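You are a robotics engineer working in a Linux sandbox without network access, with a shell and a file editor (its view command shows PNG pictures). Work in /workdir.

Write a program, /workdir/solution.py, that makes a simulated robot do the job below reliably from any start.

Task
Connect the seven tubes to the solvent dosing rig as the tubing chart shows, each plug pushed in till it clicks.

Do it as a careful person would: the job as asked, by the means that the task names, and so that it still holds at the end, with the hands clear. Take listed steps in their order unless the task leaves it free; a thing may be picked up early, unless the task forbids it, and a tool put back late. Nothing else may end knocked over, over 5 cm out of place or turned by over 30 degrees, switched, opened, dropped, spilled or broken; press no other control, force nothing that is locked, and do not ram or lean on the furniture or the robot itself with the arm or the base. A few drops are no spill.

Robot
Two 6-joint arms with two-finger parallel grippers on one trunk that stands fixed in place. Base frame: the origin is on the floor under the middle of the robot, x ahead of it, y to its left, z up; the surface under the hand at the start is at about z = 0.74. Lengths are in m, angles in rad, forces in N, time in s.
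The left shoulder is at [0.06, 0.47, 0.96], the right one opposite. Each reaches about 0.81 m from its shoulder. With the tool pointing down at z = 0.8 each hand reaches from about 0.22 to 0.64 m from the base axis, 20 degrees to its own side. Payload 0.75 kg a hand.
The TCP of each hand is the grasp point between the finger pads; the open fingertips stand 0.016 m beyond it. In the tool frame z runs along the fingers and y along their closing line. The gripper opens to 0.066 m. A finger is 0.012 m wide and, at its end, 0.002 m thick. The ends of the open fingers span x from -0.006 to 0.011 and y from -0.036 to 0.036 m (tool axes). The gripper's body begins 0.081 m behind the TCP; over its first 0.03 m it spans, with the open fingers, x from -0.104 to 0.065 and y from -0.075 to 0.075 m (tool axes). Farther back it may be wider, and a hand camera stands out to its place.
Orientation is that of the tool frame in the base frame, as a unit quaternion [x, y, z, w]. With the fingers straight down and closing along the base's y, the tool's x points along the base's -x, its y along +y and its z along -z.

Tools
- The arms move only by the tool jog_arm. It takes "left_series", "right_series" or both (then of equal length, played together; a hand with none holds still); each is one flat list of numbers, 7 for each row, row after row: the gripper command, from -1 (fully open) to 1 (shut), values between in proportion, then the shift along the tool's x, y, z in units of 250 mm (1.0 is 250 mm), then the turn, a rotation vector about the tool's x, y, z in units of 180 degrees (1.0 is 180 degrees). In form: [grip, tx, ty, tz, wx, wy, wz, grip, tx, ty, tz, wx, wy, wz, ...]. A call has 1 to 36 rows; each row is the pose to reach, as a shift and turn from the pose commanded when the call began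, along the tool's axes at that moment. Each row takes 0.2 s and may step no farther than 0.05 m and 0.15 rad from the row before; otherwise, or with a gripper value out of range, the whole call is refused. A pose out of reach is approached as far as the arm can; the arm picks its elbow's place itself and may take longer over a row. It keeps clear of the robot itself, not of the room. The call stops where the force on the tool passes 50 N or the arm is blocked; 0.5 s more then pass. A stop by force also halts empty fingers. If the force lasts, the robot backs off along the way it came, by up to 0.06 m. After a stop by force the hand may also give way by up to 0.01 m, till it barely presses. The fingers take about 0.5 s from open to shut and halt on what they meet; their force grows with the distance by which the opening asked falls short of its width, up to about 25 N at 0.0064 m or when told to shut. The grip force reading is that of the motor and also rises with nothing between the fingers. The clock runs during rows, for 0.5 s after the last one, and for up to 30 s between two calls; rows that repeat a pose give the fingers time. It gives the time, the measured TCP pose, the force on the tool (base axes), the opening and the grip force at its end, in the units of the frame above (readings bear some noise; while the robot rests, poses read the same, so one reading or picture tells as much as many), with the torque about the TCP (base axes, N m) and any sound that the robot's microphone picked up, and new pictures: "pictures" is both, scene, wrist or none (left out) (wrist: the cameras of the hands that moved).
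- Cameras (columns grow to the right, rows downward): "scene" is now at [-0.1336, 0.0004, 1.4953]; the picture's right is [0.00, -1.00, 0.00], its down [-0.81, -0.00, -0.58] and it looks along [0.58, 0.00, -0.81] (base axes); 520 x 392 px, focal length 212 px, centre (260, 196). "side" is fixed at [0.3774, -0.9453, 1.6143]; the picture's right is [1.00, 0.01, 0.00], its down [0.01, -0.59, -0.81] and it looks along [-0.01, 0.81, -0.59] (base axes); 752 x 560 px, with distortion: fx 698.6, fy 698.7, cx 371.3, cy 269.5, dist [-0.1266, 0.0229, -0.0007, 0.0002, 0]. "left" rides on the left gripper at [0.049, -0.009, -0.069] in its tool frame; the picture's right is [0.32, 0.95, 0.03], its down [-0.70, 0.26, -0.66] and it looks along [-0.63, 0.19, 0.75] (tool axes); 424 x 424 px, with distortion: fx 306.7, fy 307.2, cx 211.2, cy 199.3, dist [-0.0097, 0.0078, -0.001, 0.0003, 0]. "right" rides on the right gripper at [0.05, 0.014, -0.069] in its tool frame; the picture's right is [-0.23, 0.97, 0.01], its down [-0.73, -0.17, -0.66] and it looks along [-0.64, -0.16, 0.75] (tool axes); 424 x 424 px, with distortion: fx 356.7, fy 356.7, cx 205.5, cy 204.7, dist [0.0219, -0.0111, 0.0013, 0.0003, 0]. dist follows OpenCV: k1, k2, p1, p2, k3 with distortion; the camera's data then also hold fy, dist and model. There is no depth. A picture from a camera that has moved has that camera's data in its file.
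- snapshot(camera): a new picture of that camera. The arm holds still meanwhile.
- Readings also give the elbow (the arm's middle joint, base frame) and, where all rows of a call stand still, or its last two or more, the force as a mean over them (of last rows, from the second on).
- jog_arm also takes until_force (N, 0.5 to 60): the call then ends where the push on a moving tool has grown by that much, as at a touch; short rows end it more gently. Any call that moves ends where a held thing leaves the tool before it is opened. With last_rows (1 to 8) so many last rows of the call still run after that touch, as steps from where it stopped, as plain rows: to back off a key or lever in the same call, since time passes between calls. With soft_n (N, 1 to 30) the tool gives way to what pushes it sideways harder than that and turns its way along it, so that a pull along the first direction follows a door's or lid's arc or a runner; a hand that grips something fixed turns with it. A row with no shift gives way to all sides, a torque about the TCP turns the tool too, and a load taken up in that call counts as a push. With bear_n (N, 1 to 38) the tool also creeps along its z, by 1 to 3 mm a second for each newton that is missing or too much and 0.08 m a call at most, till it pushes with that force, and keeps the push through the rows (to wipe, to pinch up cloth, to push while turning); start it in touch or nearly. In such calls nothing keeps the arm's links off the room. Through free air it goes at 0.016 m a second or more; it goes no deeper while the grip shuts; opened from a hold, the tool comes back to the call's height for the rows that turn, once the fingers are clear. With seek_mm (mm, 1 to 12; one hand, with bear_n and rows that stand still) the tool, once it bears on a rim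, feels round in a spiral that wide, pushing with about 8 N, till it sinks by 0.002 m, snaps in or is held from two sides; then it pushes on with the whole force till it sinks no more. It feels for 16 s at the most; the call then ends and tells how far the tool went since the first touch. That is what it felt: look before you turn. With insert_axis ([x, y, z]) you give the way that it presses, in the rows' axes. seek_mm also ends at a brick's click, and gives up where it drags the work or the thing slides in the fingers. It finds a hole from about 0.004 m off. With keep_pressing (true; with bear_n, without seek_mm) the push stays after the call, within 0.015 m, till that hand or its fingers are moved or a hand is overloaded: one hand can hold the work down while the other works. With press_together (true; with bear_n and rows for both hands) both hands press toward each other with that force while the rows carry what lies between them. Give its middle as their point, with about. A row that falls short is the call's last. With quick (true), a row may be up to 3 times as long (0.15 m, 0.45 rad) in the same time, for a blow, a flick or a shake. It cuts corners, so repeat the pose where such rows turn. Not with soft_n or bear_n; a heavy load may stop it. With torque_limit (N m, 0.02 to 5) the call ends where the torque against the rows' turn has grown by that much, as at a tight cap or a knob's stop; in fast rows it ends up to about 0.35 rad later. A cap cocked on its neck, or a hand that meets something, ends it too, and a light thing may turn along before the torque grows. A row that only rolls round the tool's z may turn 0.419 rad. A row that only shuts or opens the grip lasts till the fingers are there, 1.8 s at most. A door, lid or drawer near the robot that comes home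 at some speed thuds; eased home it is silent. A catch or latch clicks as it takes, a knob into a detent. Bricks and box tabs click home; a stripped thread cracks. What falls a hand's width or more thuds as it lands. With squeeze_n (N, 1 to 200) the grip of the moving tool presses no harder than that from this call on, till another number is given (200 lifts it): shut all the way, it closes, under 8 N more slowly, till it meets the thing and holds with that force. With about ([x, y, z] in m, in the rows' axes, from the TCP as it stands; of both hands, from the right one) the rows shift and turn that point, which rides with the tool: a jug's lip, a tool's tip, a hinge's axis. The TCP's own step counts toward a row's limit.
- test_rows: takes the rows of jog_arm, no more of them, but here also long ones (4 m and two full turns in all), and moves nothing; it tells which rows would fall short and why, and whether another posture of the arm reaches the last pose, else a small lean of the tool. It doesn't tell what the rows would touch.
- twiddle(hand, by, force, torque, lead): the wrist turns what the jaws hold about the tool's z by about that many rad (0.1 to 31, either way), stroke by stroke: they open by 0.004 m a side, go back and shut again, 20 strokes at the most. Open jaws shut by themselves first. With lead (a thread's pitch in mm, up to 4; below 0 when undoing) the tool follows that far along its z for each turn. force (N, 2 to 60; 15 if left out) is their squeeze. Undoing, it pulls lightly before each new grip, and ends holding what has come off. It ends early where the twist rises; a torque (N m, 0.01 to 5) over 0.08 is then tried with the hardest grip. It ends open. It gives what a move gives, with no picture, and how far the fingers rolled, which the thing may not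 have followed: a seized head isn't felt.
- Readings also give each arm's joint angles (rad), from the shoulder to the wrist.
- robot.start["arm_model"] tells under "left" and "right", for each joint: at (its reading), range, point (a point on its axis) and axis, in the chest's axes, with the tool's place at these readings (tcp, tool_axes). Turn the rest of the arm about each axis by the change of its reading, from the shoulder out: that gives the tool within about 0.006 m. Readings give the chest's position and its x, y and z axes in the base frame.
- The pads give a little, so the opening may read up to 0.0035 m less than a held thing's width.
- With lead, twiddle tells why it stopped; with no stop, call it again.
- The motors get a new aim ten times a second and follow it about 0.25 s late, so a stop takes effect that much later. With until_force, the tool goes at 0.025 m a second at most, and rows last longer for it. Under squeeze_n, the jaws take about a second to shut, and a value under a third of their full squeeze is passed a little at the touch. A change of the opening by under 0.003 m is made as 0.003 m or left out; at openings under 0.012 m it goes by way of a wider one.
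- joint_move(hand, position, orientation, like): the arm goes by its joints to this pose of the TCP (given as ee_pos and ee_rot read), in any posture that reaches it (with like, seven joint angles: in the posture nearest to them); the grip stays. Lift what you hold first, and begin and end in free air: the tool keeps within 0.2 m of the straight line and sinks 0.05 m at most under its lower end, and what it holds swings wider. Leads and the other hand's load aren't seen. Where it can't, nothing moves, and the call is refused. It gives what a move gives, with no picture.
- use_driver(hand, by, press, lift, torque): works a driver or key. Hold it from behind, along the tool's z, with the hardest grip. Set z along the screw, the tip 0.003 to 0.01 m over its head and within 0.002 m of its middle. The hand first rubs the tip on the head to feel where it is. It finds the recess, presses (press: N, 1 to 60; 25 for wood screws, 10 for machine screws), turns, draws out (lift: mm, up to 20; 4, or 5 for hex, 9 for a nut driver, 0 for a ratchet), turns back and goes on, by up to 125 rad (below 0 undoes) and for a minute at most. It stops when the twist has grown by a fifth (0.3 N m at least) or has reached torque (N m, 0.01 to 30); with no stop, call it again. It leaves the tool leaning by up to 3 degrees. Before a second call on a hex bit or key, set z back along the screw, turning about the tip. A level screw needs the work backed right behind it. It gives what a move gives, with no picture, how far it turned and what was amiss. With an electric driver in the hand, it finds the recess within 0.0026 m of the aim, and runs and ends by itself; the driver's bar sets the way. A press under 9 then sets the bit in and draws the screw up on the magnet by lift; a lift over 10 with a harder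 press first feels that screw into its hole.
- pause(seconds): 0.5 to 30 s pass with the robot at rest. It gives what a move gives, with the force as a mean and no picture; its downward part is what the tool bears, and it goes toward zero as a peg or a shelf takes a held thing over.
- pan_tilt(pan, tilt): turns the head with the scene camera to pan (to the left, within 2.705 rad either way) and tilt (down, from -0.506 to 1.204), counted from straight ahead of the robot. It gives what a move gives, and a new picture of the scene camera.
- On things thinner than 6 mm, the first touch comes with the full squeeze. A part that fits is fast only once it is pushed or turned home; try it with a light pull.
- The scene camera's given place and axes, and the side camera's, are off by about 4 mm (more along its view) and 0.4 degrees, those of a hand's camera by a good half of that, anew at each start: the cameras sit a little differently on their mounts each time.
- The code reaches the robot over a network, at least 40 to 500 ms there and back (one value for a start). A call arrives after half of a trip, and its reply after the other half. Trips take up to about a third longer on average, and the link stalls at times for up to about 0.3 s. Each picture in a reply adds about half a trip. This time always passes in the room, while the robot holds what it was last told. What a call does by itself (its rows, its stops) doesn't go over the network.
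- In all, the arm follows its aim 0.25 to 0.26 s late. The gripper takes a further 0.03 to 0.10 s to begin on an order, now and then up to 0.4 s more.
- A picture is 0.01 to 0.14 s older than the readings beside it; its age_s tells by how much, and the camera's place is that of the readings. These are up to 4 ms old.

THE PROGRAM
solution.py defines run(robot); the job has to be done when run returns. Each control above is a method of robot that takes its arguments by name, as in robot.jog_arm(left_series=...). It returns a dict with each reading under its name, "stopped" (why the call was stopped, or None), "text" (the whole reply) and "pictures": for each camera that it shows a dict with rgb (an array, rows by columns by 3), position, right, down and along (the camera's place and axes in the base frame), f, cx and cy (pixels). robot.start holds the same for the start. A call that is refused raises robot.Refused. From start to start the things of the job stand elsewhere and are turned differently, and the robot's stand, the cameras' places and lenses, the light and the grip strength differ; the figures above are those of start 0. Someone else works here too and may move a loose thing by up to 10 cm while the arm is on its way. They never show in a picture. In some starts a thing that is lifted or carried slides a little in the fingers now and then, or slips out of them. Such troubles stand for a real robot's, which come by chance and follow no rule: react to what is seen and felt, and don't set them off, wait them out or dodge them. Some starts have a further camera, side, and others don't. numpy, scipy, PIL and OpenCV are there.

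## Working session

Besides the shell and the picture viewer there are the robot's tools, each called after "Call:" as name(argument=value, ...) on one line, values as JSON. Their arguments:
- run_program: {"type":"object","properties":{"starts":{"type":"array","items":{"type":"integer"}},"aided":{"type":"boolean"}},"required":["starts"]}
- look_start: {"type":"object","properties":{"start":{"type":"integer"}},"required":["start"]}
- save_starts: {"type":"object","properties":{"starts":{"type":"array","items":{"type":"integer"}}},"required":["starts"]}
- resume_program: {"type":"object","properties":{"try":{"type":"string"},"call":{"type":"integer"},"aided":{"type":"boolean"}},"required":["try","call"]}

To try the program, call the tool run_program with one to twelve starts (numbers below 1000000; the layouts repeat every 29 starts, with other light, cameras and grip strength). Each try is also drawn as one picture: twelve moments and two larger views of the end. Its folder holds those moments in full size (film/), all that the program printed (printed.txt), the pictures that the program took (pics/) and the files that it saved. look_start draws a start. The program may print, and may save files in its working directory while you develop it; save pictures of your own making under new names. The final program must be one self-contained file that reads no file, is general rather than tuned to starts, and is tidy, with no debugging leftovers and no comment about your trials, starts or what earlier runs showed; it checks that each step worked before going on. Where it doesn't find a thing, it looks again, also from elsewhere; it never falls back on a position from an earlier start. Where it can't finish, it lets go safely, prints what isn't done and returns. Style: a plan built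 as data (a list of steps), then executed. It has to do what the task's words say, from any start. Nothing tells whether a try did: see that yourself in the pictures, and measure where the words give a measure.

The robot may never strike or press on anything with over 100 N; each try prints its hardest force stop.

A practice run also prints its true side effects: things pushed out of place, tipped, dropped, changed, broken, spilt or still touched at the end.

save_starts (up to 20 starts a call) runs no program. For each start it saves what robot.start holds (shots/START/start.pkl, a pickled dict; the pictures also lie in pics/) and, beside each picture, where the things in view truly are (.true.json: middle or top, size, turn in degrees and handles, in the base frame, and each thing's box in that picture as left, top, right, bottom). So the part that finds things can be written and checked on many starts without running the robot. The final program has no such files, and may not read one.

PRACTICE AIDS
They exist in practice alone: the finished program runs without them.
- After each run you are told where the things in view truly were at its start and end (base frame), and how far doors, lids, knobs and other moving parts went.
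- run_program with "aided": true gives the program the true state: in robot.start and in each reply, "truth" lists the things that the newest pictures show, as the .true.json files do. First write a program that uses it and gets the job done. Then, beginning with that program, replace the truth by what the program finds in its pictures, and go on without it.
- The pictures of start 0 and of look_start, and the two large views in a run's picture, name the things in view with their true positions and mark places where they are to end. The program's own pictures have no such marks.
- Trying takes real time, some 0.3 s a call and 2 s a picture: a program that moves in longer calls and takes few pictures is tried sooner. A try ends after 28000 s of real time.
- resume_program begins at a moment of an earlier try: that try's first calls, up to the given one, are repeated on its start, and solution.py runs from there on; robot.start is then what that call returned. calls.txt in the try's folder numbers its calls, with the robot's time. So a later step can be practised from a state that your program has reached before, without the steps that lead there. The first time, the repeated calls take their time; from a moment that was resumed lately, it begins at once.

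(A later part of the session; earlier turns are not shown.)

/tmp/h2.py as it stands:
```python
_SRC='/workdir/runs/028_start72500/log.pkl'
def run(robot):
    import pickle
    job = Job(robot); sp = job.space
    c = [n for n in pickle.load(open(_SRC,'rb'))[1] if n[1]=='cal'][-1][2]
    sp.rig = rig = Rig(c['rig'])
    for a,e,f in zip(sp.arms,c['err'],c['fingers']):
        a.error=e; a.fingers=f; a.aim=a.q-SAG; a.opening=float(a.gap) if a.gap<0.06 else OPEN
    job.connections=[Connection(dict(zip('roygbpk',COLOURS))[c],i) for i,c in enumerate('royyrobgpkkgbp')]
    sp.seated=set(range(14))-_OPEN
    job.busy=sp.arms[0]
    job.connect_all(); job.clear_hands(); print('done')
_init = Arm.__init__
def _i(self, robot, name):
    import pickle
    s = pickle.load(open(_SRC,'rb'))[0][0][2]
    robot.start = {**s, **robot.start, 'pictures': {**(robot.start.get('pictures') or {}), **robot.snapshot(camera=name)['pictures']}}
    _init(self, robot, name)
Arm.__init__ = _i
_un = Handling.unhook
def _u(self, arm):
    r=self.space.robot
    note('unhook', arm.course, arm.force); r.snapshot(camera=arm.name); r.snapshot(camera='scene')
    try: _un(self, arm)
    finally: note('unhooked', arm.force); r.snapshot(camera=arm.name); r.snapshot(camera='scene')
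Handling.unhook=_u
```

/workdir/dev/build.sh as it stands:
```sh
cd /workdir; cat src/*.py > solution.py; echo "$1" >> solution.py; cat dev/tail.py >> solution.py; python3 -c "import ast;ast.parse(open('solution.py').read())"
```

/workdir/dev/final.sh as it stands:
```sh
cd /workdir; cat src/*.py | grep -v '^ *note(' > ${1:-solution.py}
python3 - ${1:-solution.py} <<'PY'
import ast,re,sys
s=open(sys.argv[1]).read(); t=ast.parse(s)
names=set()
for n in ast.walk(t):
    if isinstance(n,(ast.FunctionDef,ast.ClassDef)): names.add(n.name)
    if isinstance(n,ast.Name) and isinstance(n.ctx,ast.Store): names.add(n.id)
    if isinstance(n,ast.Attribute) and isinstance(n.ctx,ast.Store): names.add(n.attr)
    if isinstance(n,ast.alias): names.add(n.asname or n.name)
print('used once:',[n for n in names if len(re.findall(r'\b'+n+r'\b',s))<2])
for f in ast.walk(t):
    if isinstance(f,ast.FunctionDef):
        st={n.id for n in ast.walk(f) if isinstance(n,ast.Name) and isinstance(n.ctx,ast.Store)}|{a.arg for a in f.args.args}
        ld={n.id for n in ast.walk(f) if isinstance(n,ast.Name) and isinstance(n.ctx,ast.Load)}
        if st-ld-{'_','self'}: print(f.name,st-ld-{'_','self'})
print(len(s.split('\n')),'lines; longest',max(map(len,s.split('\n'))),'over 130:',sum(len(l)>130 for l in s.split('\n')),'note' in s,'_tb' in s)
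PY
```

```bash
cd /workdir; cat runs/029_start72500/out.txt | cut -c1-200; ls runs/029_start72500/pics/*.png | tr '\n' ' '; cat dev/pics.py
```

```text
[3 1201.8]    !! jog_arm stopped in row 8 (left hand): the force on the tool passed its limit at 50 N (the readings are from after the stop); the commanded pose is now the measured one 
[3 1201.8] SETBACK None the left arm was stopped: stopped in row 8 (left hand): the force on the tool passed its limit at 50 N (the readings are from after the stop); the commanded pose is now the mea
[3 1201.8] unhook [-0.0334  0.348   0.0222] [3.4, -6.2, -6.3]
[7 1206.0] unhooked [1.1, -0.6, -1.6]
[10 1209.1] depth red tube to tank 1 10.9
[11 1210.6] depth orange tube to tank 2 11.0
[12 1212.2] depth yellow tube to tank 3 10.7
[13 1213.8] depth yellow tube to valve 1 10.3
[14 1215.1] depth red tube to valve 2 10.3
[15 1216.5] depth orange tube to valve 3 10.4
[16 1217.7] depth blue tube to valve 4 9.5
[17 1219.0] depth green tube to valve 5 8.9
[18 1220.3] depth purple tube to valve 6 9.6
[19 1221.6] depth black tube to valve OUT 9.0
[21 1230.1] depth black tube to pump IN 10.8
[22 1231.9] depth green tube to tank 4 9.5
[23 1233.4] depth blue tube to tank 5 8.9
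[24 1234.8] depth purple tube to tank 6 9.3
[25 1237.7] cpu 3.685834883 154988
runs/029_start72500/pics/510_left.png runs/029_start72500/pics/511_right.png runs/029_start72500/pics/512_left.png runs/029_start72500/pics/513_left.png runs/029_start72500/pics/514_scene.png runs/029_start72500/pics/517_left.png runs/029_start72500/pics/518_scene.png runs/029_start72500/pics/519_left.png runs/029_start72500/pics/520_left.png runs/029_start72500/pics/521_left.png runs/029_start72500/pics/522_left.png runs/029_start72500/pics/523_left.png runs/029_start72500/pics/524_left.png runs/029_start72500/pics/525_left.png runs/029_start72500/pics/526_left.png runs/029_start72500/pics/527_left.png runs/029_start72500/pics/528_left.png runs/029_start72500/pics/530_right.png runs/029_start72500/pics/531_right.png runs/029_start72500/pics/532_right.png runs/029_start72500/pics/533_right.png # pics.py cols size try numbers... : pictures of a clean-build try
exec(open('/workdir/dev/load.py').read())
cols,size,n=int(sys.argv[1]),int(sys.argv[2]),sys.argv[3]
F=[glob.glob(f'runs/{n}/pics/{int(i):03d}_*.png')[0] for i in sys.argv[4:]]
tile([cv2.imread(f)[...,::-1] for f in F],cols,size=(size,size),labels=[os.path.basename(f)[:-4] for f in F])
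```

```bash
cd /workdir; python3 dev/pics.py 3 400 029_start72500 510 513 517 514 518 526
```

```text
(no output)
```

View /workdir/v/a.png

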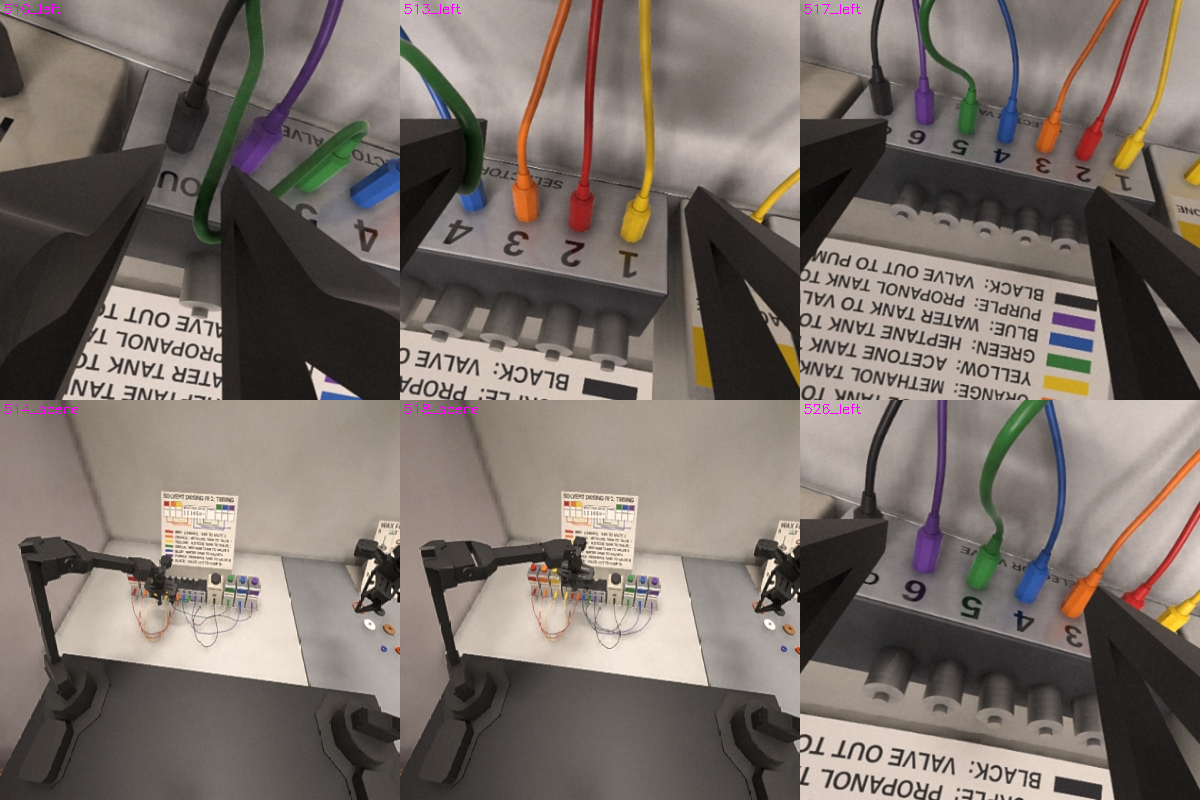

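```bash
cd /workdir; bash dev/build.sh "$(cat /tmp/h2.py)
_OPEN={9}"; python3 - <<'EOF'
import json,glob
for f in sorted(glob.glob('/workdir/runs/027_start72500/pics/4[7-9]*.json')+glob.glob('/workdir/runs/027_start72500/pics/50*.json')): print(f.split('/')[-1],end=' ')
EOF
sed -n '405,420p' runs/027_start72500/calls.txt | tr '\n' ';'
```

```text
471_left.json 481_left.json 482_right.json 484_left.json 491_left.json 508_left.json 509_left.json 405 1090.5 s jog_arm;406 1096.5 s jog_arm;407 1098.0 s jog_arm;408 1099.1 s jog_arm;409 1100.6 s jog_arm;410 1101.7 s jog_arm;411 1106.0 s jog_arm;412 1107.3 s jog_arm;413 1108.6 s jog_arm;414 1110.1 s jog_arm;415 1115.9 s jog_arm;416 1118.3 s jog_arm;417 1123.6 s jog_arm;418 1127.1 s jog_arm;419 1128.9 s jog_arm;420 1130.4 s jog_arm;
```

Call:
resume_program(try="027_start72500", call=427, aided=true)

```text
start 72500: the program ran to its end; ended at 1330 s after 84 calls; force stops 0; side effects: none; picture: runs/030_start72500/film.png
truly, at the start (base frame, m): red tube middle [0.349, 0.201, 0.744]; red tube plug middle [0.343, 0.42, 0.746], turned -37.0 degrees; red tube plug middle [0.371, -0.025, 0.746], turned -13.0 degrees; orange tube middle [0.237, 0.024, 0.742]; orange tube plug middle [0.238, 0.245, 0.746], turned 23.0 degrees; orange tube plug middle [0.228, -0.19, 0.746], turned 40.0 degrees; yellow tube middle [0.438, 0.158, 0.742]; yellow tube plug middle [0.49, 0.382, 0.746], turned -11.0 degrees; yellow tube plug middle [0.375, -0.061, 0.746], turned -30.0 degrees; green tube middle [0.339, 0.036, 0.747]; green tube plug middle [0.301, 0.258, 0.746], turned 14.0 degrees; green tube plug middle [0.356, -0.194, 0.746], turned -175.0 degrees; blue tube middle [0.446, 0.065, 0.744]; blue tube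 plug middle [0.486, 0.289, 0.746], turned -6.0 degrees; blue tube plug middle [0.441, -0.163, 0.746], turned -4.0 degrees; purple tube middle [0.275, 0.22, 0.742]
truly, at the end (base frame, m): red tube middle [0.396, 0.312, 0.764]; red tube plug middle [0.506, 0.433, 0.784], turned -90.0 degrees; red tube plug middle [0.503, 0.223, 0.784], turned 92.0 degrees; orange tube middle [0.39, 0.292, 0.763]; orange tube plug middle [0.506, 0.373, 0.784], turned -89.0 degrees; orange tube plug middle [0.503, 0.192, 0.784], turned 90.0 degrees; yellow tube middle [0.388, 0.286, 0.761]; yellow tube plug middle [0.505, 0.313, 0.784], turned 84.0 degrees; green tube middle [0.394, 0.039, 0.758]; green tube plug middle [0.502, 0.13, 0.784], turned -87.0 degrees; green tube plug middle [0.499, -0.076, 0.784], turned 92.0 degrees; blue tube middle [0.408, 0.012, 0.759]; blue tube plug middle [0.502, 0.161, 0.784], turned -85.0 degrees; blue tube plug middle [0.498, -0.136, 0.784], turned 88.0 degrees; purple tube middle [0.404, -0.047, 0.762]; purple tube plug middle [0.502, 0.099, 0.784], turned -89.0 degrees
done
```

```bash
cd /workdir; grep -v -e lined -e ' push' -e probe runs/030_start72500/out.txt | cut -c1-170
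```

```text
[4 1148.0] survey 0 2 red44 ora44 yel44 gre44 blu44 pur45 bla44 -0.306
[4 1148.0] plan bla*0:0.40
[4 1148.0] MOVE drag black tube to valve OUT left 3 (-0.221-0.007j) 0j 56
[6 1159.8] close black [ 0.6 -0.8 -4.4] None match None crowd 0.0
[10 1170.0] lowered [1.8 2.6 0.1] [-0.5 -0.  -0. ] [-1.3, 1.0, 6.8]
[11 1171.5] pinched 0.0027 -0.3
[18 1189.2] survey 0 2 red44 ora44 yel44 gre44 blu44 pur45 bla44 -0.306
[18 1189.2] plan bla*0:1.16
[18 1189.2] MOVE drag black tube to valve OUT right 7 (-0.224-0.122j) (0.04+0j) 0
[20 1199.7] close black [ 0.6  0.5 -4.4] None match None crowd 0.0
[24 1205.1] lowered [ 1.  -1.6  0.1] [ 0.3 -0.2 -0.1] [-1.3, -1.4, 12.4]
[25 1206.8] pinched 0.003 0.1
[32 1221.5] survey 0 2 red44 ora44 yel44 gre44 blu44 pur45 bla44 -0.306
[32 1221.5] plan bla*0:0.65
[32 1221.5] MOVE drag black tube to valve OUT left 2 (-0.204-0.002j) (-0.05+0j) 0
[34 1231.2] close black [ 0.4  1.4 -4.4] None match None crowd 0.0
[38 1236.7] lowered [ 1.3 -1.7  0.2] [-0.  -0.3 -0.1] [-0.6, 1.9, 6.6]
[39 1238.2] pinched 0.003 0.1
[46 1251.3] survey 0 2 red44 ora44 yel44 gre44 blu52 pur45 bla44 -0.306
[46 1251.3] plan bla0:0.42
[46 1251.3] MOVE insert black tube to valve OUT left 0 (-0.179-0.001j) 0 0
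[48 1260.7] close black [-0.7  0.7  0. ] 1 match 0.86 crowd 0.0
[52 1267.0] lowered [0.  1.3 0.4] [-0.1  0.1 -0.3] [-5.6, 5.8, 9.3]
[53 1268.5] gripped black table 0.5 mid [ 1.3 -1.2 13.3] pitch 29.9 gap 0.0114 33.2
[55 1272.5] held black [ 2.6 -1. ] pitch 30.7 score 1.08 0.0114
[65 1294.4]    !! jog_arm  snap
[66 1296.1]  slack [ 9.9 -0.2 -0.1]
[69 1301.4] depth red tube to tank 1 10.3
[70 1302.9] depth orange tube to tank 2 10.5
[71 1304.4] depth yellow tube to tank 3 10.2
[72 1305.9] depth yellow tube to valve 1 10.3
[73 1307.2] depth red tube to valve 2 9.8
[74 1308.5] depth orange tube to valve 3 10.4
[75 1309.8] depth blue tube to valve 4 9.5
[76 1311.0] depth green tube to valve 5 9.0
[77 1312.3] depth purple tube to valve 6 9.6
[78 1313.6] depth black tube to valve OUT 9.3
[80 1322.0] depth black tube to pump IN 10.5
[81 1323.8] depth green tube to tank 4 9.3
[82 1325.3] depth blue tube to tank 5 9.7
[83 1326.8] depth purple tube to tank 6 9.0
[84 1329.7] cpu 21.51738082 219268
```

```bash
cd /workdir; bash dev/final.sh; cp solution.py dev/final_v9.py; rm -rf src_v9; cp -r src src_v9; md5sum solution.py
```

```text
used once: ['__str__']
2021 lines; longest 120 over 130: 0 False False
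93d9f409bf75868350f6568090d30c6e  solution.py
```

Call:
run_program(starts=[101500,104417,107307,110216,113122,116001,118915,121826,124723,127618])

```text
start 101500: the program ran to its end; ended at 1218 s after 502 calls; force stops 0; side effects: none; picture: runs/031_start101500/film.png
truly, at the start (base frame, m): red tube middle [0.348, 0.201, 0.744]; red tube plug middle [0.344, 0.414, 0.746], turned -46.0 degrees; red tube plug middle [0.371, -0.022, 0.746], turned -17.0 degrees; orange tube middle [0.237, 0.025, 0.742]; orange tube plug middle [0.237, 0.241, 0.746], turned 26.0 degrees; orange tube plug middle [0.23, -0.182, 0.746], turned 49.0 degrees; yellow tube middle [0.437, 0.159, 0.742]; yellow tube plug middle [0.491, 0.381, 0.746], turned -15.0 degrees; yellow tube plug middle [0.375, -0.06, 0.746], turned -31.0 degrees; green tube middle [0.339, 0.036, 0.747]; green tube plug middle [0.3, 0.258, 0.746], turned 15.0 degrees; green tube plug middle [0.356, -0.193, 0.746], turned -175.0 degrees; blue tube middle [0.445, 0.063, 0.744]; blue tube plug middle [0.485, 0.287, 0.746], turned -7.0 degrees; blue tube plug middle [0.441, -0.165, 0.746], turned -3.0 degrees; purple tube middle [0.275, 0.22, 0.742]
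truly, at the end (base frame, m): red tube middle [0.4, 0.302, 0.764]; red tube plug middle [0.506, 0.433, 0.784], turned -87.0 degrees; red tube plug middle [0.504, 0.223, 0.784], turned 90.0 degrees; orange tube middle [0.39, 0.294, 0.764]; orange tube plug middle [0.503, 0.192, 0.784], turned 91.0 degrees; yellow tube middle [0.389, 0.291, 0.76]; yellow tube plug middle [0.505, 0.313, 0.784], turned 86.0 degrees; yellow tube plug middle [0.504, 0.254, 0.784], turned 89.0 degrees; green tube middle [0.401, 0.014, 0.764]; green tube plug middle [0.502, 0.13, 0.784], turned -90.0 degrees; green tube plug middle [0.499, -0.076, 0.784], turned 92.0 degrees; blue tube middle [0.408, 0.012, 0.758]; blue tube plug middle [0.503, 0.161, 0.784], turned -86.0 degrees; blue tube plug middle [0.498, -0.136, 0.783], turned 94.0 degrees; purple tube middle [0.404, -0.048, 0.763]; purple tube plug middle [0.502, 0.099, 0.784], turned -89.0 degrees
All seven tubes are connected as the chart shows.

start 104417: the program ran to its end; ended at 1158 s after 470 calls; force stops 0; side effects: none; picture: runs/031_start104417/film.png
truly, at the start (base frame, m): red tube middle [0.437, 0.259, 0.741]; red tube plug middle [0.47, 0.488, 0.745], turned -9.0 degrees; red tube plug middle [0.401, 0.03, 0.745], turned -6.0 degrees; orange tube middle [0.321, 0.022, 0.741]; orange tube plug middle [0.257, 0.237, 0.745], turned 14.0 degrees; orange tube plug middle [0.303, -0.199, 0.745], turned -30.0 degrees; yellow tube middle [0.422, 0.156, 0.743]; yellow tube plug middle [0.443, 0.386, 0.745], turned 174.0 degrees; yellow tube plug middle [0.404, -0.075, 0.745], turned -6.0 degrees; green tube middle [0.379, 0.09, 0.742]; green tube plug middle [0.354, 0.32, 0.745], turned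 6.0 degrees; green tube plug middle [0.399, -0.141, 0.745], turned 6.0 degrees; blue tube middle [0.479, 0.164, 0.741]; blue tube plug middle [0.496, 0.392, 0.745], turned -15.0 degrees; blue tube plug middle [0.493, -0.067, 0.745], turned 0.0 degrees; purple tube middle [0.367, 0.207, 0.741]
truly, at the end (base frame, m): red tube middle [0.438, 0.355, 0.76]; red tube plug middle [0.543, 0.467, 0.783], turned 90.0 degrees; red tube plug middle [0.552, 0.256, 0.783], turned 92.0 degrees; orange tube middle [0.438, 0.299, 0.761]; orange tube plug middle [0.546, 0.406, 0.783], turned -87.0 degrees; orange tube plug middle [0.553, 0.225, 0.782], turned 99.0 degrees; yellow tube middle [0.442, 0.268, 0.76]; yellow tube plug middle [0.548, 0.345, 0.783], turned 90.0 degrees; yellow tube plug middle [0.549, 0.287, 0.783], turned 94.0 degrees; green tube middle [0.461, 0.026, 0.76]; green tube plug middle [0.556, 0.162, 0.783], turned -87.0 degrees; green tube plug middle [0.564, -0.044, 0.782], turned 105.0 degrees; blue tube middle [0.483, 0.063, 0.768]; blue tube plug middle [0.555, 0.194, 0.783], turned -85.0 degrees; blue tube plug middle [0.567, -0.104, 0.783], turned 93.0 degrees; purple tube middle [0.469, -0.013, 0.761]
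Setback with the black tube: the plug sits badly in the fingers
Setback with the red tube: a connected tube would come along
All seven tubes are connected as the chart shows.

start 107307: the program ran to its end; ended at 1247 s after 485 calls; force stops 0; side effects: none; picture: runs/031_start107307/film.png
truly, at the start (base frame, m): red tube middle [0.483, 0.293, 0.74]; red tube plug middle [0.438, 0.519, 0.743], turned 11.0 degrees; red tube plug middle [0.542, 0.071, 0.744], turned 18.0 degrees; orange tube middle [0.24, 0.157, 0.736]; orange tube plug middle [0.28, 0.359, 0.744], turned -63.0 degrees; orange tube plug middle [0.315, -0.053, 0.743], turned 32.0 degrees; yellow tube middle [0.464, 0.185, 0.741]; yellow tube plug middle [0.527, 0.402, 0.743], turned -15.0 degrees; yellow tube plug middle [0.493, -0.022, 0.743], turned 40.0 degrees; green tube middle [0.377, 0.169, 0.74]; green tube plug middle [0.355, 0.395, 0.743], turned 5.0 degrees; green tube plug middle [0.36, -0.06, 0.743], turned -6.0 degrees; blue tube middle [0.535, 0.025, 0.741]; blue tube plug middle [0.524, 0.25, 0.743], turned -8.0 degrees; blue tube plug middle [0.501, -0.193, 0.743], turned -31.0 degrees; purple tube middle [0.361, 0.167, 0.74]
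truly, at the end (base frame, m): red tube middle [0.426, 0.352, 0.758]; red tube plug middle [0.528, 0.464, 0.78], turned -87.0 degrees; red tube plug middle [0.54, 0.265, 0.78], turned 94.0 degrees; orange tube middle [0.422, 0.305, 0.76]; orange tube plug middle [0.531, 0.407, 0.779], turned -84.0 degrees; orange tube plug middle [0.541, 0.235, 0.78], turned 95.0 degrees; yellow tube middle [0.421, 0.332, 0.758]; yellow tube plug middle [0.534, 0.35, 0.78], turned -86.0 degrees; yellow tube plug middle [0.538, 0.294, 0.78], turned 95.0 degrees; green tube middle [0.44, 0.064, 0.76]; green tube plug middle [0.545, 0.176, 0.78], turned -86.0 degrees; green tube plug middle [0.556, -0.02, 0.78], turned 95.0 degrees; blue tube middle [0.455, 0.057, 0.756]; blue tube plug middle [0.543, 0.205, 0.779], turned -85.0 degrees; blue tube plug middle [0.559, -0.077, 0.78], turned -89.0 degrees; purple tube middle [0.457, -0.004, 0.758]
All seven tubes are connected as the chart shows.

start 110216: the program ran to its end; ended at 1676 s after 627 calls; force stops 0; side effects: none; picture: runs/031_start110216/film.png
truly, at the start (base frame, m): red tube middle [0.385, 0.278, 0.749]; red tube plug middle [0.412, 0.507, 0.752], turned -3.0 degrees; red tube plug middle [0.367, 0.049, 0.752], turned 1.0 degrees; orange tube middle [0.238, 0.113, 0.746]; orange tube plug middle [0.307, 0.296, 0.752], turned -68.0 degrees; orange tube plug middle [0.329, -0.07, 0.752], turned 37.0 degrees; yellow tube middle [0.448, 0.19, 0.748]; yellow tube plug middle [0.456, 0.421, 0.752], turned -1.0 degrees; yellow tube plug middle [0.446, -0.041, 0.752], turned 6.0 degrees; green tube middle [0.353, 0.036, 0.748]; green tube plug middle [0.361, 0.268, 0.752], turned -2.0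 degrees; green tube plug middle [0.345, -0.195, 0.752], turned -2.0 degrees; blue tube middle [0.473, 0.097, 0.749]; blue tube plug middle [0.528, 0.307, 0.752], turned -3.0 degrees; blue tube plug middle [0.515, -0.108, 0.752], turned 12.0 degrees; purple tube middle [0.376, 0.196, 0.75]
truly, at the end (base frame, m): red tube middle [0.424, 0.367, 0.769]; red tube plug middle [0.533, 0.474, 0.789], turned -89.0 degrees; red tube plug middle [0.537, 0.267, 0.789], turned -91.0 degrees; orange tube middle [0.424, 0.305, 0.769]; orange tube plug middle [0.534, 0.414, 0.789], turned -87.0 degrees; orange tube plug middle [0.536, 0.236, 0.789], turned 96.0 degrees; yellow tube middle [0.419, 0.313, 0.765]; yellow tube plug middle [0.535, 0.355, 0.789], turned -88.0 degrees; yellow tube plug middle [0.536, 0.297, 0.789], turned 93.0 degrees; green tube middle [0.43, 0.074, 0.764]; green tube plug middle [0.538, 0.175, 0.789], turned -86.0 degrees; green tube plug middle [0.541, -0.028, 0.789], turned 96.0 degrees; blue tube middle [0.452, 0.045, 0.768]; blue tube plug middle [0.538, 0.205, 0.789], turned -87.0 degrees; blue tube plug middle [0.542, -0.088, 0.79], turned 92.0 degrees; purple tube middle [0.442, 0.0, 0.774]
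Setback with the blue tube: the right arm was stopped: stopped in row 4 (right hand): the arm was blocked; the commanded pose is now the measured one
All seven tubes are connected as the chart shows.

start 113122: the program ran to its end; ended at 1585 s after 604 calls; force stops 2, the hardest at 55 N; side effects: none; picture: runs/031_start113122/film.png
truly, at the start (base frame, m): red tube middle [0.367, 0.225, 0.734]; red tube plug middle [0.375, 0.455, 0.737], turned 1.0 degrees; red tube plug middle [0.322, 0.001, 0.741], turned -21.0 degrees; orange tube middle [0.319, 0.085, 0.733]; orange tube plug middle [0.277, 0.297, 0.737], turned 10.0 degrees; orange tube plug middle [0.268, -0.128, 0.737], turned -20.0 degrees; yellow tube middle [0.528, 0.221, 0.734]; yellow tube plug middle [0.542, 0.446, 0.737], turned 7.0 degrees; yellow tube plug middle [0.434, 0.019, 0.737], turned -42.0 degrees; green tube middle [0.273, 0.068, 0.734]; green tube plug middle [0.34, 0.287, 0.737], turned -25.0 degrees; green tube plug middle [0.254, -0.152, 0.737], turned 20.0 degrees; blue tube middle [0.504, 0.016, 0.734]; blue tube plug middle [0.469, 0.237, 0.737], turned 25.0 degrees; blue tube plug middle [0.478, -0.211, 0.737], turned -4.0 degrees; purple tube middle [0.419, 0.12, 0.735]
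truly, at the end (base frame, m): red tube middle [0.457, 0.323, 0.752]; red tube plug middle [0.575, 0.414, 0.774], turned -91.0 degrees; red tube plug middle [0.561, 0.21, 0.774], turned 88.0 degrees; orange tube middle [0.452, 0.262, 0.752]; orange tube plug middle [0.571, 0.355, 0.774], turned -93.0 degrees; orange tube plug middle [0.559, 0.179, 0.774], turned 88.0 degrees; yellow tube middle [0.456, 0.245, 0.75]; yellow tube plug middle [0.566, 0.297, 0.774], turned -91.0 degrees; yellow tube plug middle [0.563, 0.24, 0.774], turned -100.0 degrees; green tube middle [0.436, 0.029, 0.756]; green tube plug middle [0.554, 0.119, 0.774], turned -98.0 degrees; green tube plug middle [0.541, -0.081, 0.774], turned -94.0 degrees; blue tube middle [0.454, -0.002, 0.76]; blue tube plug middle [0.556, 0.149, 0.774], turned 87.0 degrees; blue tube plug middle [0.535, -0.14, 0.774], turned 85.0 degrees; purple tube middle [0.459, -0.052, 0.758]
Setback with the purple tube: a connected tube would come along
Setback with the green tube: a connected tube would come along
All seven tubes are connected as the chart shows.

start 116001: the program ran to its end; ended at 1029 s after 406 calls; force stops 0; side effects: none; picture: runs/031_start116001/film.png
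truly, at the start (base frame, m): red tube middle [0.371, 0.199, 0.754]; red tube plug middle [0.418, 0.421, 0.755], turned -8.0 degrees; red tube plug middle [0.403, -0.013, 0.755], turned 34.0 degrees; orange tube middle [0.293, -0.053, 0.753]; orange tube plug middle [0.332, 0.175, 0.756], turned -16.0 degrees; orange tube plug middle [0.261, -0.283, 0.755], turned -8.0 degrees; yellow tube middle [0.547, 0.168, 0.753]; yellow tube plug middle [0.548, 0.383, 0.756], turned -145.0 degrees; yellow tube plug middle [0.524, -0.061, 0.755], turned -5.0 degrees; green tube middle [0.367, 0.053, 0.752]; green tube plug middle [0.377, 0.281, 0.755], turned -14.0 degrees; green tube plug middle [0.342, -0.171, 0.755], turned -23.0 degrees; blue tube middle [0.496, 0.041, 0.752]; blue tube plug middle [0.508, 0.271, 0.755], turned 4.0 degrees; blue tube plug middle [0.456, -0.187, 0.755], turned -12.0 degrees; purple tube middle [0.32, 0.151, 0.752]
truly, at the end (base frame, m): red tube middle [0.464, 0.296, 0.772]; red tube plug middle [0.585, 0.393, 0.794], turned -94.0 degrees; red tube plug middle [0.563, 0.183, 0.794], turned 87.0 degrees; orange tube middle [0.456, 0.256, 0.773]; orange tube plug middle [0.58, 0.333, 0.794], turned -95.0 degrees; orange tube plug middle [0.56, 0.152, 0.794], turned 83.0 degrees; yellow tube middle [0.462, 0.274, 0.77]; yellow tube plug middle [0.573, 0.273, 0.794], turned 82.0 degrees; yellow tube plug middle [0.567, 0.214, 0.794], turned 85.0 degrees; green tube middle [0.432, 0.002, 0.772]; green tube plug middle [0.553, 0.09, 0.794], turned -95.0 degrees; green tube plug middle [0.531, -0.117, 0.794], turned 87.0 degrees; blue tube middle [0.449, -0.019, 0.77]; blue tube plug middle [0.557, 0.121, 0.794], turned -96.0 degrees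; blue tube plug middle [0.523, -0.177, 0.794], turned 84.0 degrees; purple tube middle [0.439, -0.078, 0.778]
All seven tubes are connected as the chart shows.

start 118915: the program ran to its end; ended at 1499 s after 547 calls; force stops 0; side effects: none; picture: runs/031_start118915/film.png
truly, at the start (base frame, m): red tube middle [0.448, 0.171, 0.736]; red tube plug middle [0.469, 0.383, 0.738], turned 22.0 degrees; red tube plug middle [0.34, -0.029, 0.739], turned -28.0 degrees; orange tube middle [0.281, 0.005, 0.735]; orange tube plug middle [0.255, 0.234, 0.738], turned 15.0 degrees; orange tube plug middle [0.278, -0.226, 0.738], turned -2.0 degrees; yellow tube middle [0.537, 0.151, 0.736]; yellow tube plug middle [0.563, 0.38, 0.738], turned -6.0 degrees; yellow tube plug middle [0.461, -0.059, 0.738], turned -39.0 degrees; green tube middle [0.372, 0.046, 0.735]; green tube plug middle [0.386, 0.278, 0.738], turned -3.0 degrees; green tube plug middle [0.358, -0.185, 0.738], turned -3.0 degrees; blue tube middle [0.54, 0.089, 0.736]; blue tube plug middle [0.546, 0.319, 0.739], turned -173.0 degrees; blue tube plug middle [0.51, -0.141, 0.739], turned -11.0 degrees; purple tube middle [0.306, 0.084, 0.735]
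truly, at the end (base frame, m): red tube middle [0.454, 0.308, 0.752]; red tube plug middle [0.572, 0.404, 0.777], turned -91.0 degrees; red tube plug middle [0.555, 0.192, 0.777], turned 88.0 degrees; orange tube middle [0.447, 0.263, 0.755]; orange tube plug middle [0.567, 0.343, 0.777], turned -94.0 degrees; orange tube plug middle [0.553, 0.161, 0.777], turned 89.0 degrees; yellow tube middle [0.448, 0.219, 0.754]; yellow tube plug middle [0.562, 0.283, 0.777], turned 84.0 degrees; yellow tube plug middle [0.557, 0.223, 0.777], turned 87.0 degrees; green tube middle [0.429, 0.004, 0.753]; green tube plug middle [0.548, 0.098, 0.777], turned -90.0 degrees; green tube plug middle [0.531, -0.11, 0.777], turned 89.0 degrees; blue tube middle [0.447, -0.017, 0.75]; blue tube plug middle [0.55, 0.129, 0.776], turned 85.0 degrees; blue tube plug middle [0.527, -0.17, 0.777], turned 84.0 degrees; purple tube middle [0.438, -0.075, 0.762]
Setback with the black tube: a connected tube would come along
All seven tubes are connected as the chart shows.

start 121826: the program ran to its end; ended at 1821 s after 701 calls; force stops 1, the hardest at 52 N; side effects: none; picture: runs/031_start121826/film.png
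truly, at the start (base frame, m): red tube middle [0.48, 0.182, 0.746]; red tube plug middle [0.523, 0.407, 0.749], turned -1.0 degrees; red tube plug middle [0.424, -0.041, 0.749], turned -11.0 degrees; orange tube middle [0.266, 0.014, 0.746]; orange tube plug middle [0.291, 0.234, 0.749], turned -6.0 degrees; orange tube plug middle [0.243, -0.211, 0.749], turned -2.0 degrees; yellow tube middle [0.523, 0.098, 0.747]; yellow tube plug middle [0.533, 0.328, 0.749], turned 179.0 degrees; yellow tube plug middle [0.531, -0.132, 0.749], turned 8.0 degrees; green tube middle [0.36, 0.01, 0.746]; green tube plug middle [0.419, 0.226, 0.749], turned -13.0 degrees; green tube plug middle [0.337, -0.216, 0.749], turned -8.0 degrees; blue tube middle [0.531, -0.032, 0.746]; blue tube plug middle [0.568, 0.197, 0.749], turned -11.0 degrees; blue tube plug middle [0.508, -0.262, 0.749], turned -4.0 degrees; purple tube middle [0.352, 0.143, 0.746]
truly, at the end (base frame, m): red tube middle [0.475, 0.31, 0.764]; red tube plug middle [0.588, 0.394, 0.787], turned -94.0 degrees; red tube plug middle [0.57, 0.188, 0.787], turned 87.0 degrees; orange tube middle [0.468, 0.273, 0.767]; orange tube plug middle [0.582, 0.335, 0.786], turned -90.0 degrees; orange tube plug middle [0.567, 0.157, 0.787], turned 84.0 degrees; yellow tube middle [0.458, 0.261, 0.764]; yellow tube plug middle [0.577, 0.276, 0.787], turned 85.0 degrees; yellow tube plug middle [0.572, 0.218, 0.786], turned -91.0 degrees; green tube middle [0.448, 0.014, 0.768]; green tube plug middle [0.562, 0.096, 0.787], turned -95.0 degrees; green tube plug middle [0.543, -0.106, 0.786], turned 88.0 degrees; blue tube middle [0.458, -0.017, 0.772]; blue tube plug middle [0.564, 0.126, 0.787], turned -95.0 degrees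; blue tube plug middle [0.539, -0.166, 0.787], turned -96.0 degrees; purple tube middle [0.45, -0.074, 0.768]
Setback with the black tube: the plug sits badly in the fingers
Setback with the black tube: the plug didn't go in
Setback with the blue tube: the plug sits badly in the fingers
Setback with the red tube: the left arm was stopped: stopped in row 10 (left hand): the arm was blocked; the commanded pose is now the measured one
Setback with the red tube: the plug sits badly in the fingers
Setback with the red tube: the plug didn't go in
All seven tubes are connected as the chart shows.

start 124723: the program ran to its end; ended at 1758 s after 703 calls; force stops 0; side effects: none; picture: runs/031_start124723/film.png
truly, at the start (base frame, m): red tube middle [0.422, 0.193, 0.753]; red tube plug middle [0.388, 0.396, 0.755], turned 44.0 degrees; red tube plug middle [0.423, -0.028, 0.755], turned 22.0 degrees; orange tube middle [0.338, 0.002, 0.752]; orange tube plug middle [0.268, 0.221, 0.755], turned 9.0 degrees; orange tube plug middle [0.412, -0.216, 0.755], turned 10.0 degrees; yellow tube middle [0.48, 0.175, 0.752]; yellow tube plug middle [0.486, 0.369, 0.755], turned -67.0 degrees; yellow tube plug middle [0.444, -0.035, 0.755], turned -34.0 degrees; green tube middle [0.362, 0.132, 0.752]; green tube plug middle [0.381, 0.356, 0.755], turned 5.0 degrees; green tube plug middle [0.286, -0.079, 0.755], turned -12.0 degrees; blue tube middle [0.56, 0.101, 0.752]; blue tube plug middle [0.555, 0.332, 0.755], turned 1.0 degrees; blue tube plug middle [0.564, -0.131, 0.755], turned 1.0 degrees; purple tube middle [0.34, 0.25, 0.752]
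truly, at the end (base frame, m): red tube middle [0.44, 0.344, 0.771]; red tube plug middle [0.55, 0.454, 0.793], turned -89.0 degrees; red tube plug middle [0.553, 0.245, 0.793], turned -89.0 degrees; orange tube middle [0.438, 0.295, 0.772]; orange tube plug middle [0.55, 0.395, 0.793], turned -85.0 degrees; orange tube plug middle [0.553, 0.215, 0.793], turned 90.0 degrees; yellow tube middle [0.435, 0.291, 0.767]; yellow tube plug middle [0.551, 0.334, 0.793], turned -88.0 degrees; yellow tube plug middle [0.552, 0.276, 0.793], turned -94.0 degrees; green tube middle [0.448, 0.047, 0.777]; green tube plug middle [0.554, 0.153, 0.794], turned 92.0 degrees; green tube plug middle [0.557, -0.053, 0.793], turned -86.0 degrees; blue tube middle [0.478, 0.036, 0.78]; blue tube plug middle [0.554, 0.184, 0.793], turned -89.0 degrees; blue tube plug middle [0.558, -0.112, 0.793], turned 92.0 degrees; purple tube middle [0.462, -0.027, 0.768]
Setback with the green tube: a connected tube would come along
Setback with the green tube: a connected tube would come along
Setback with the green tube: a connected tube would come along
Setback with the green tube: another tube lies across the plug
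All seven tubes are connected as the chart shows.

start 127618: the program ran to its end; ended at 1149 s after 456 calls; force stops 0; side effects: none; picture: runs/031_start127618/film.png
truly, at the start (base frame, m): red tube middle [0.403, 0.215, 0.753]; red tube plug middle [0.383, 0.443, 0.754], turned 4.0 degrees; red tube plug middle [0.385, -0.006, 0.754], turned -22.0 degrees; orange tube middle [0.274, 0.022, 0.751]; orange tube plug middle [0.314, 0.232, 0.754], turned -25.0 degrees; orange tube plug middle [0.374, -0.159, 0.754], turned 60.0 degrees; yellow tube middle [0.46, 0.173, 0.752]; yellow tube plug middle [0.509, 0.397, 0.754], turned -12.0 degrees; yellow tube plug middle [0.479, -0.049, 0.754], turned 21.0 degrees; green tube middle [0.485, 0.178, 0.751]; green tube plug middle [0.445, 0.406, 0.754], turned 9.0 degrees; green tube plug middle [0.527, -0.05, 0.754], turned 11.0 degrees; blue tube middle [0.527, -0.004, 0.751]; blue tube plug middle [0.525, 0.227, 0.754], turned 2.0 degrees; blue tube plug middle [0.497, -0.231, 0.754], turned -18.0 degrees; purple tube middle [0.398, 0.253, 0.752]
truly, at the end (base frame, m): red tube middle [0.446, 0.346, 0.776]; red tube plug middle [0.558, 0.447, 0.792], turned -91.0 degrees; red tube plug middle [0.554, 0.238, 0.792], turned -91.0 degrees; orange tube middle [0.442, 0.303, 0.773]; orange tube plug middle [0.557, 0.387, 0.792], turned -91.0 degrees; orange tube plug middle [0.554, 0.207, 0.792], turned 89.0 degrees; yellow tube middle [0.438, 0.302, 0.767]; yellow tube plug middle [0.556, 0.327, 0.792], turned -87.0 degrees; yellow tube plug middle [0.555, 0.269, 0.792], turned 93.0 degrees; green tube middle [0.443, 0.053, 0.767]; green tube plug middle [0.553, 0.145, 0.792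], turned -90.0 degrees; green tube plug middle [0.548, -0.059, 0.792], turned 92.0 degrees; blue tube middle [0.458, 0.027, 0.767]; blue tube plug middle [0.553, 0.176, 0.792], turned -85.0 degrees; blue tube plug middle [0.547, -0.12, 0.792], turned 90.0 degrees; purple tube middle [0.453, -0.032, 0.774]
All seven tubes are connected as the chart shows.
```

```bash
cd /workdir; cat dev/ends.py; python3 dev/ends.py 4 360 "[1,5,9,12]" 031_start101500 031_start104417 031_start107307 031_start110216 031_start113122; cp v/a.png v/e1.png;  python3 dev/ends.py 4 360 "[1,5,9,12]" 031_start116001 031_start118915 031_start121826 031_start124723 031_start127618; cp v/a.png v/e2.png
```

```text
# ends.py cols size which try... : final inspection pictures
exec(open('/workdir/dev/load.py').read())
cols,size,which=int(sys.argv[1]),int(sys.argv[2]),eval(sys.argv[3]); ims=[];L=[]
for n in sys.argv[4:]:
    F=sorted((f for f in glob.glob(f'runs/{n}/pics/*.png') if 'scene' not in f and 'side' not in f),key=lambda f:int(os.path.basename(f).split('_')[0]))[-14:]
    F.sort(key=lambda f:-json.load(open(f[:-3]+'json'))['position'][1])
    for w in which:
        im=cv2.imread(F[w])[...,::-1]; J=json.load(open(F[w][:-3]+'json'))
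        ang=np.degrees(np.arctan2(-J['down'][1],-J['right'][1]))
        im=cv2.warpAffine(im,cv2.getRotationMatrix2D((212,212),ang,1),(424,424))[110:330,52:372]
        ims.append(im); L.append(n[9:]+' '+os.path.basename(F[w])[:3])
tile(ims,cols,size=(size,size*220//320),labels=L)
```

View /workdir/v/e1.png

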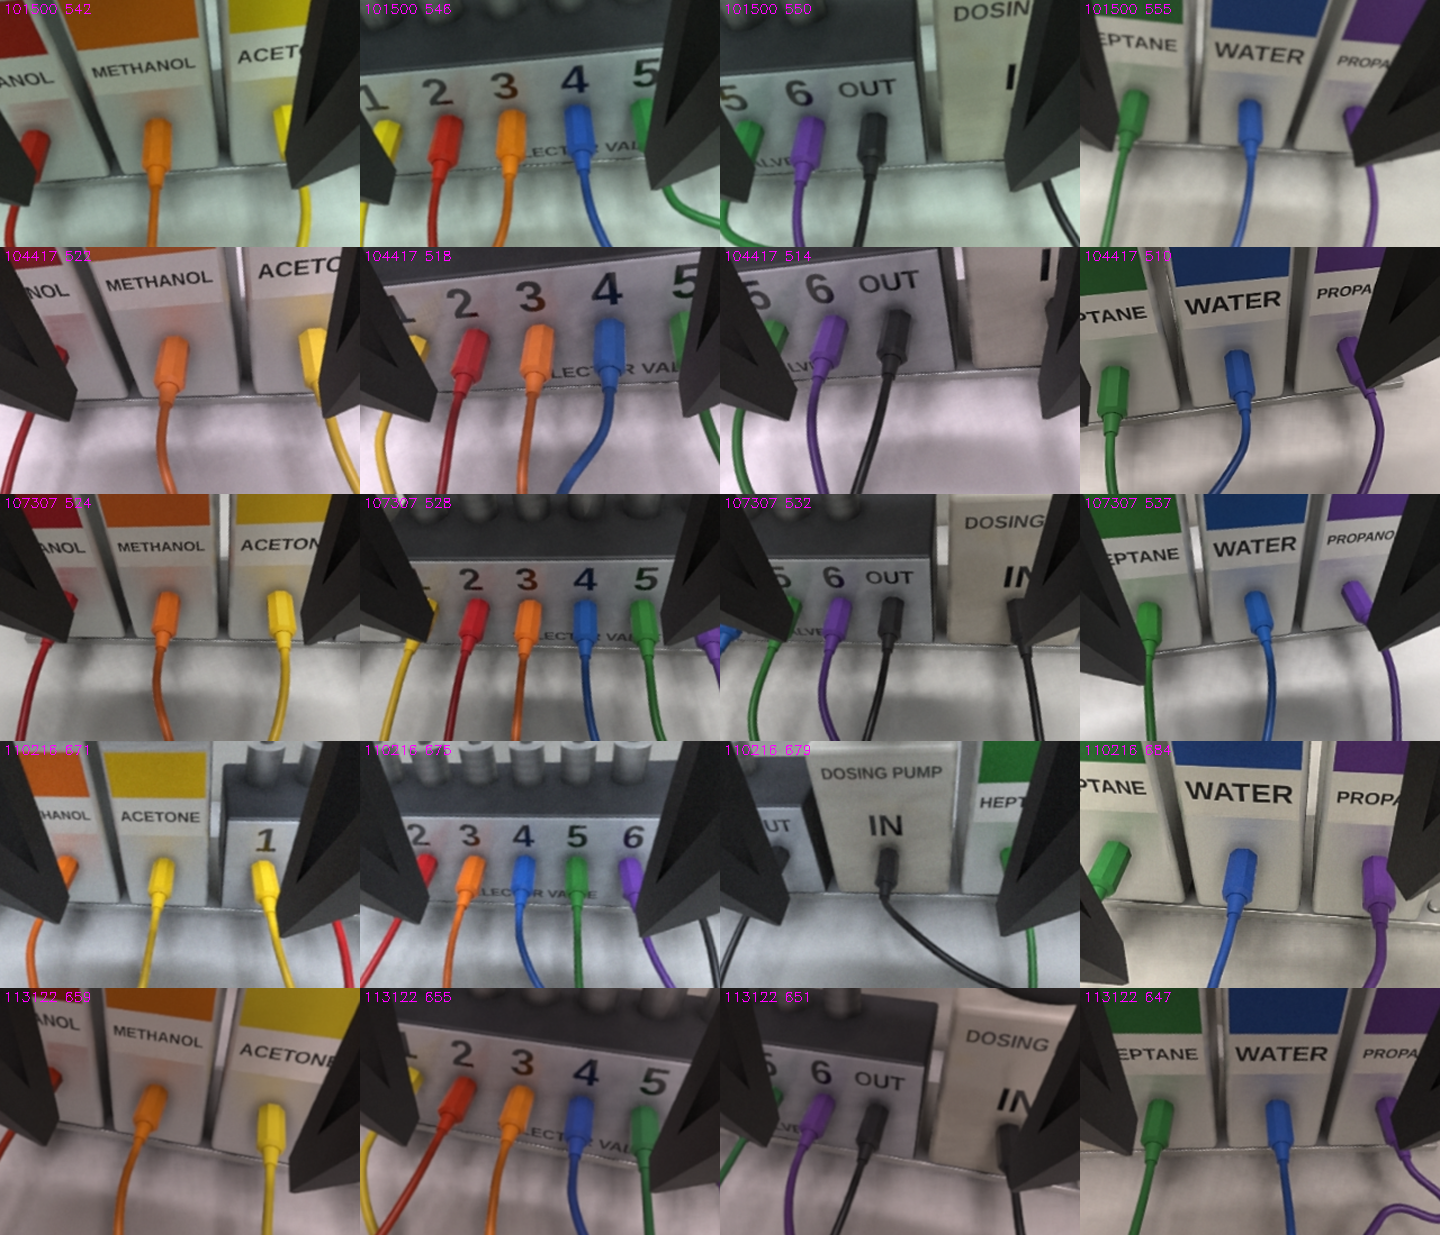

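View /workdir/v/e2.png

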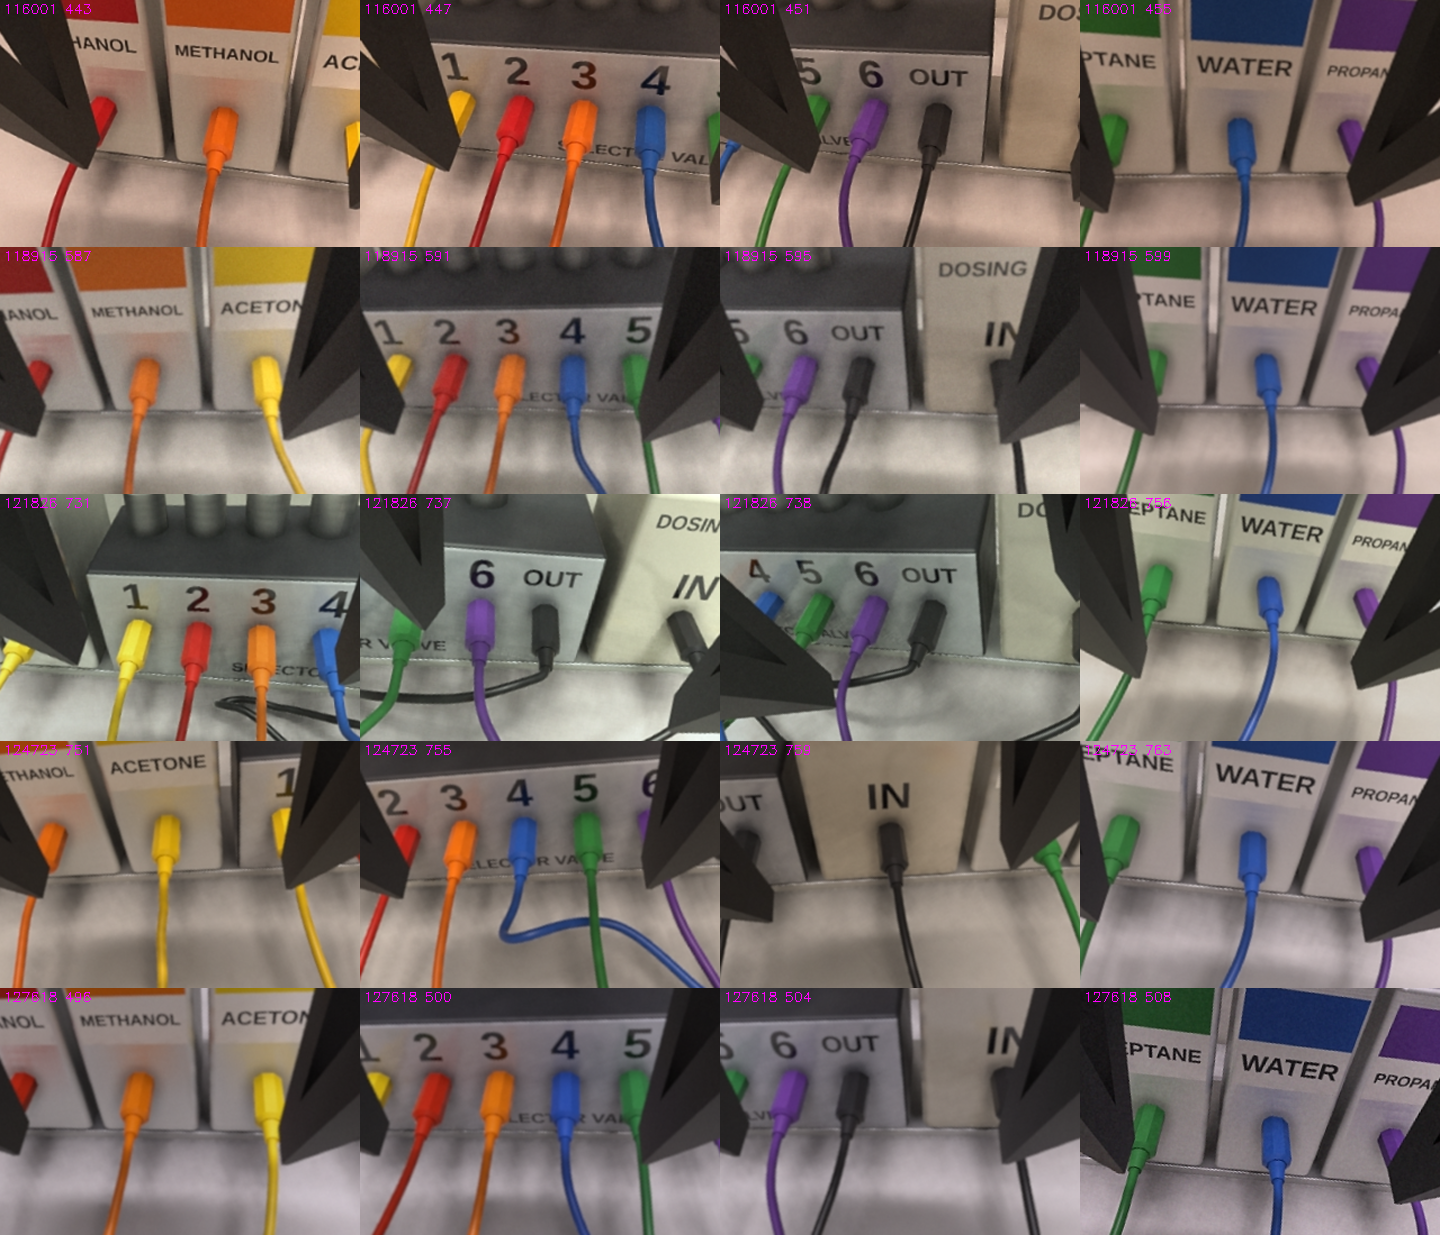

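```bash
cd /workdir; for r in 113122 121826 110216; do echo == $r; ls runs/031_start$r; grep -v -E '^[0-9]+ [0-9.]+ s (jog_arm|joint_move|pan_tilt|snapshot)$' runs/031_start$r/calls.txt | head; done; ls runs/031_start121826/pics/*.png | tail -22 | xargs -n1 basename | tr '\n' ' '; python3 dev/pics.py 4 360 031_start121826 736 737 738 752
```

```text
== 113122
calls.txt
film
film.png
pics
printed.txt
solution.py
== 121826
calls.txt
film
film.png
pics
printed.txt
solution.py
== 110216
calls.txt
film
film.png
pics
printed.txt
solution.py
692_left.png 704_left.png 705_right.png 707_left.png 714_left.png 727_left.png 728_left.png 729_left.png 730_left.png 731_left.png 732_left.png 733_left.png 734_left.png 735_left.png 736_left.png 737_left.png 738_left.png 752_left.png 754_right.png 755_right.png 756_right.png 757_right.png 
```

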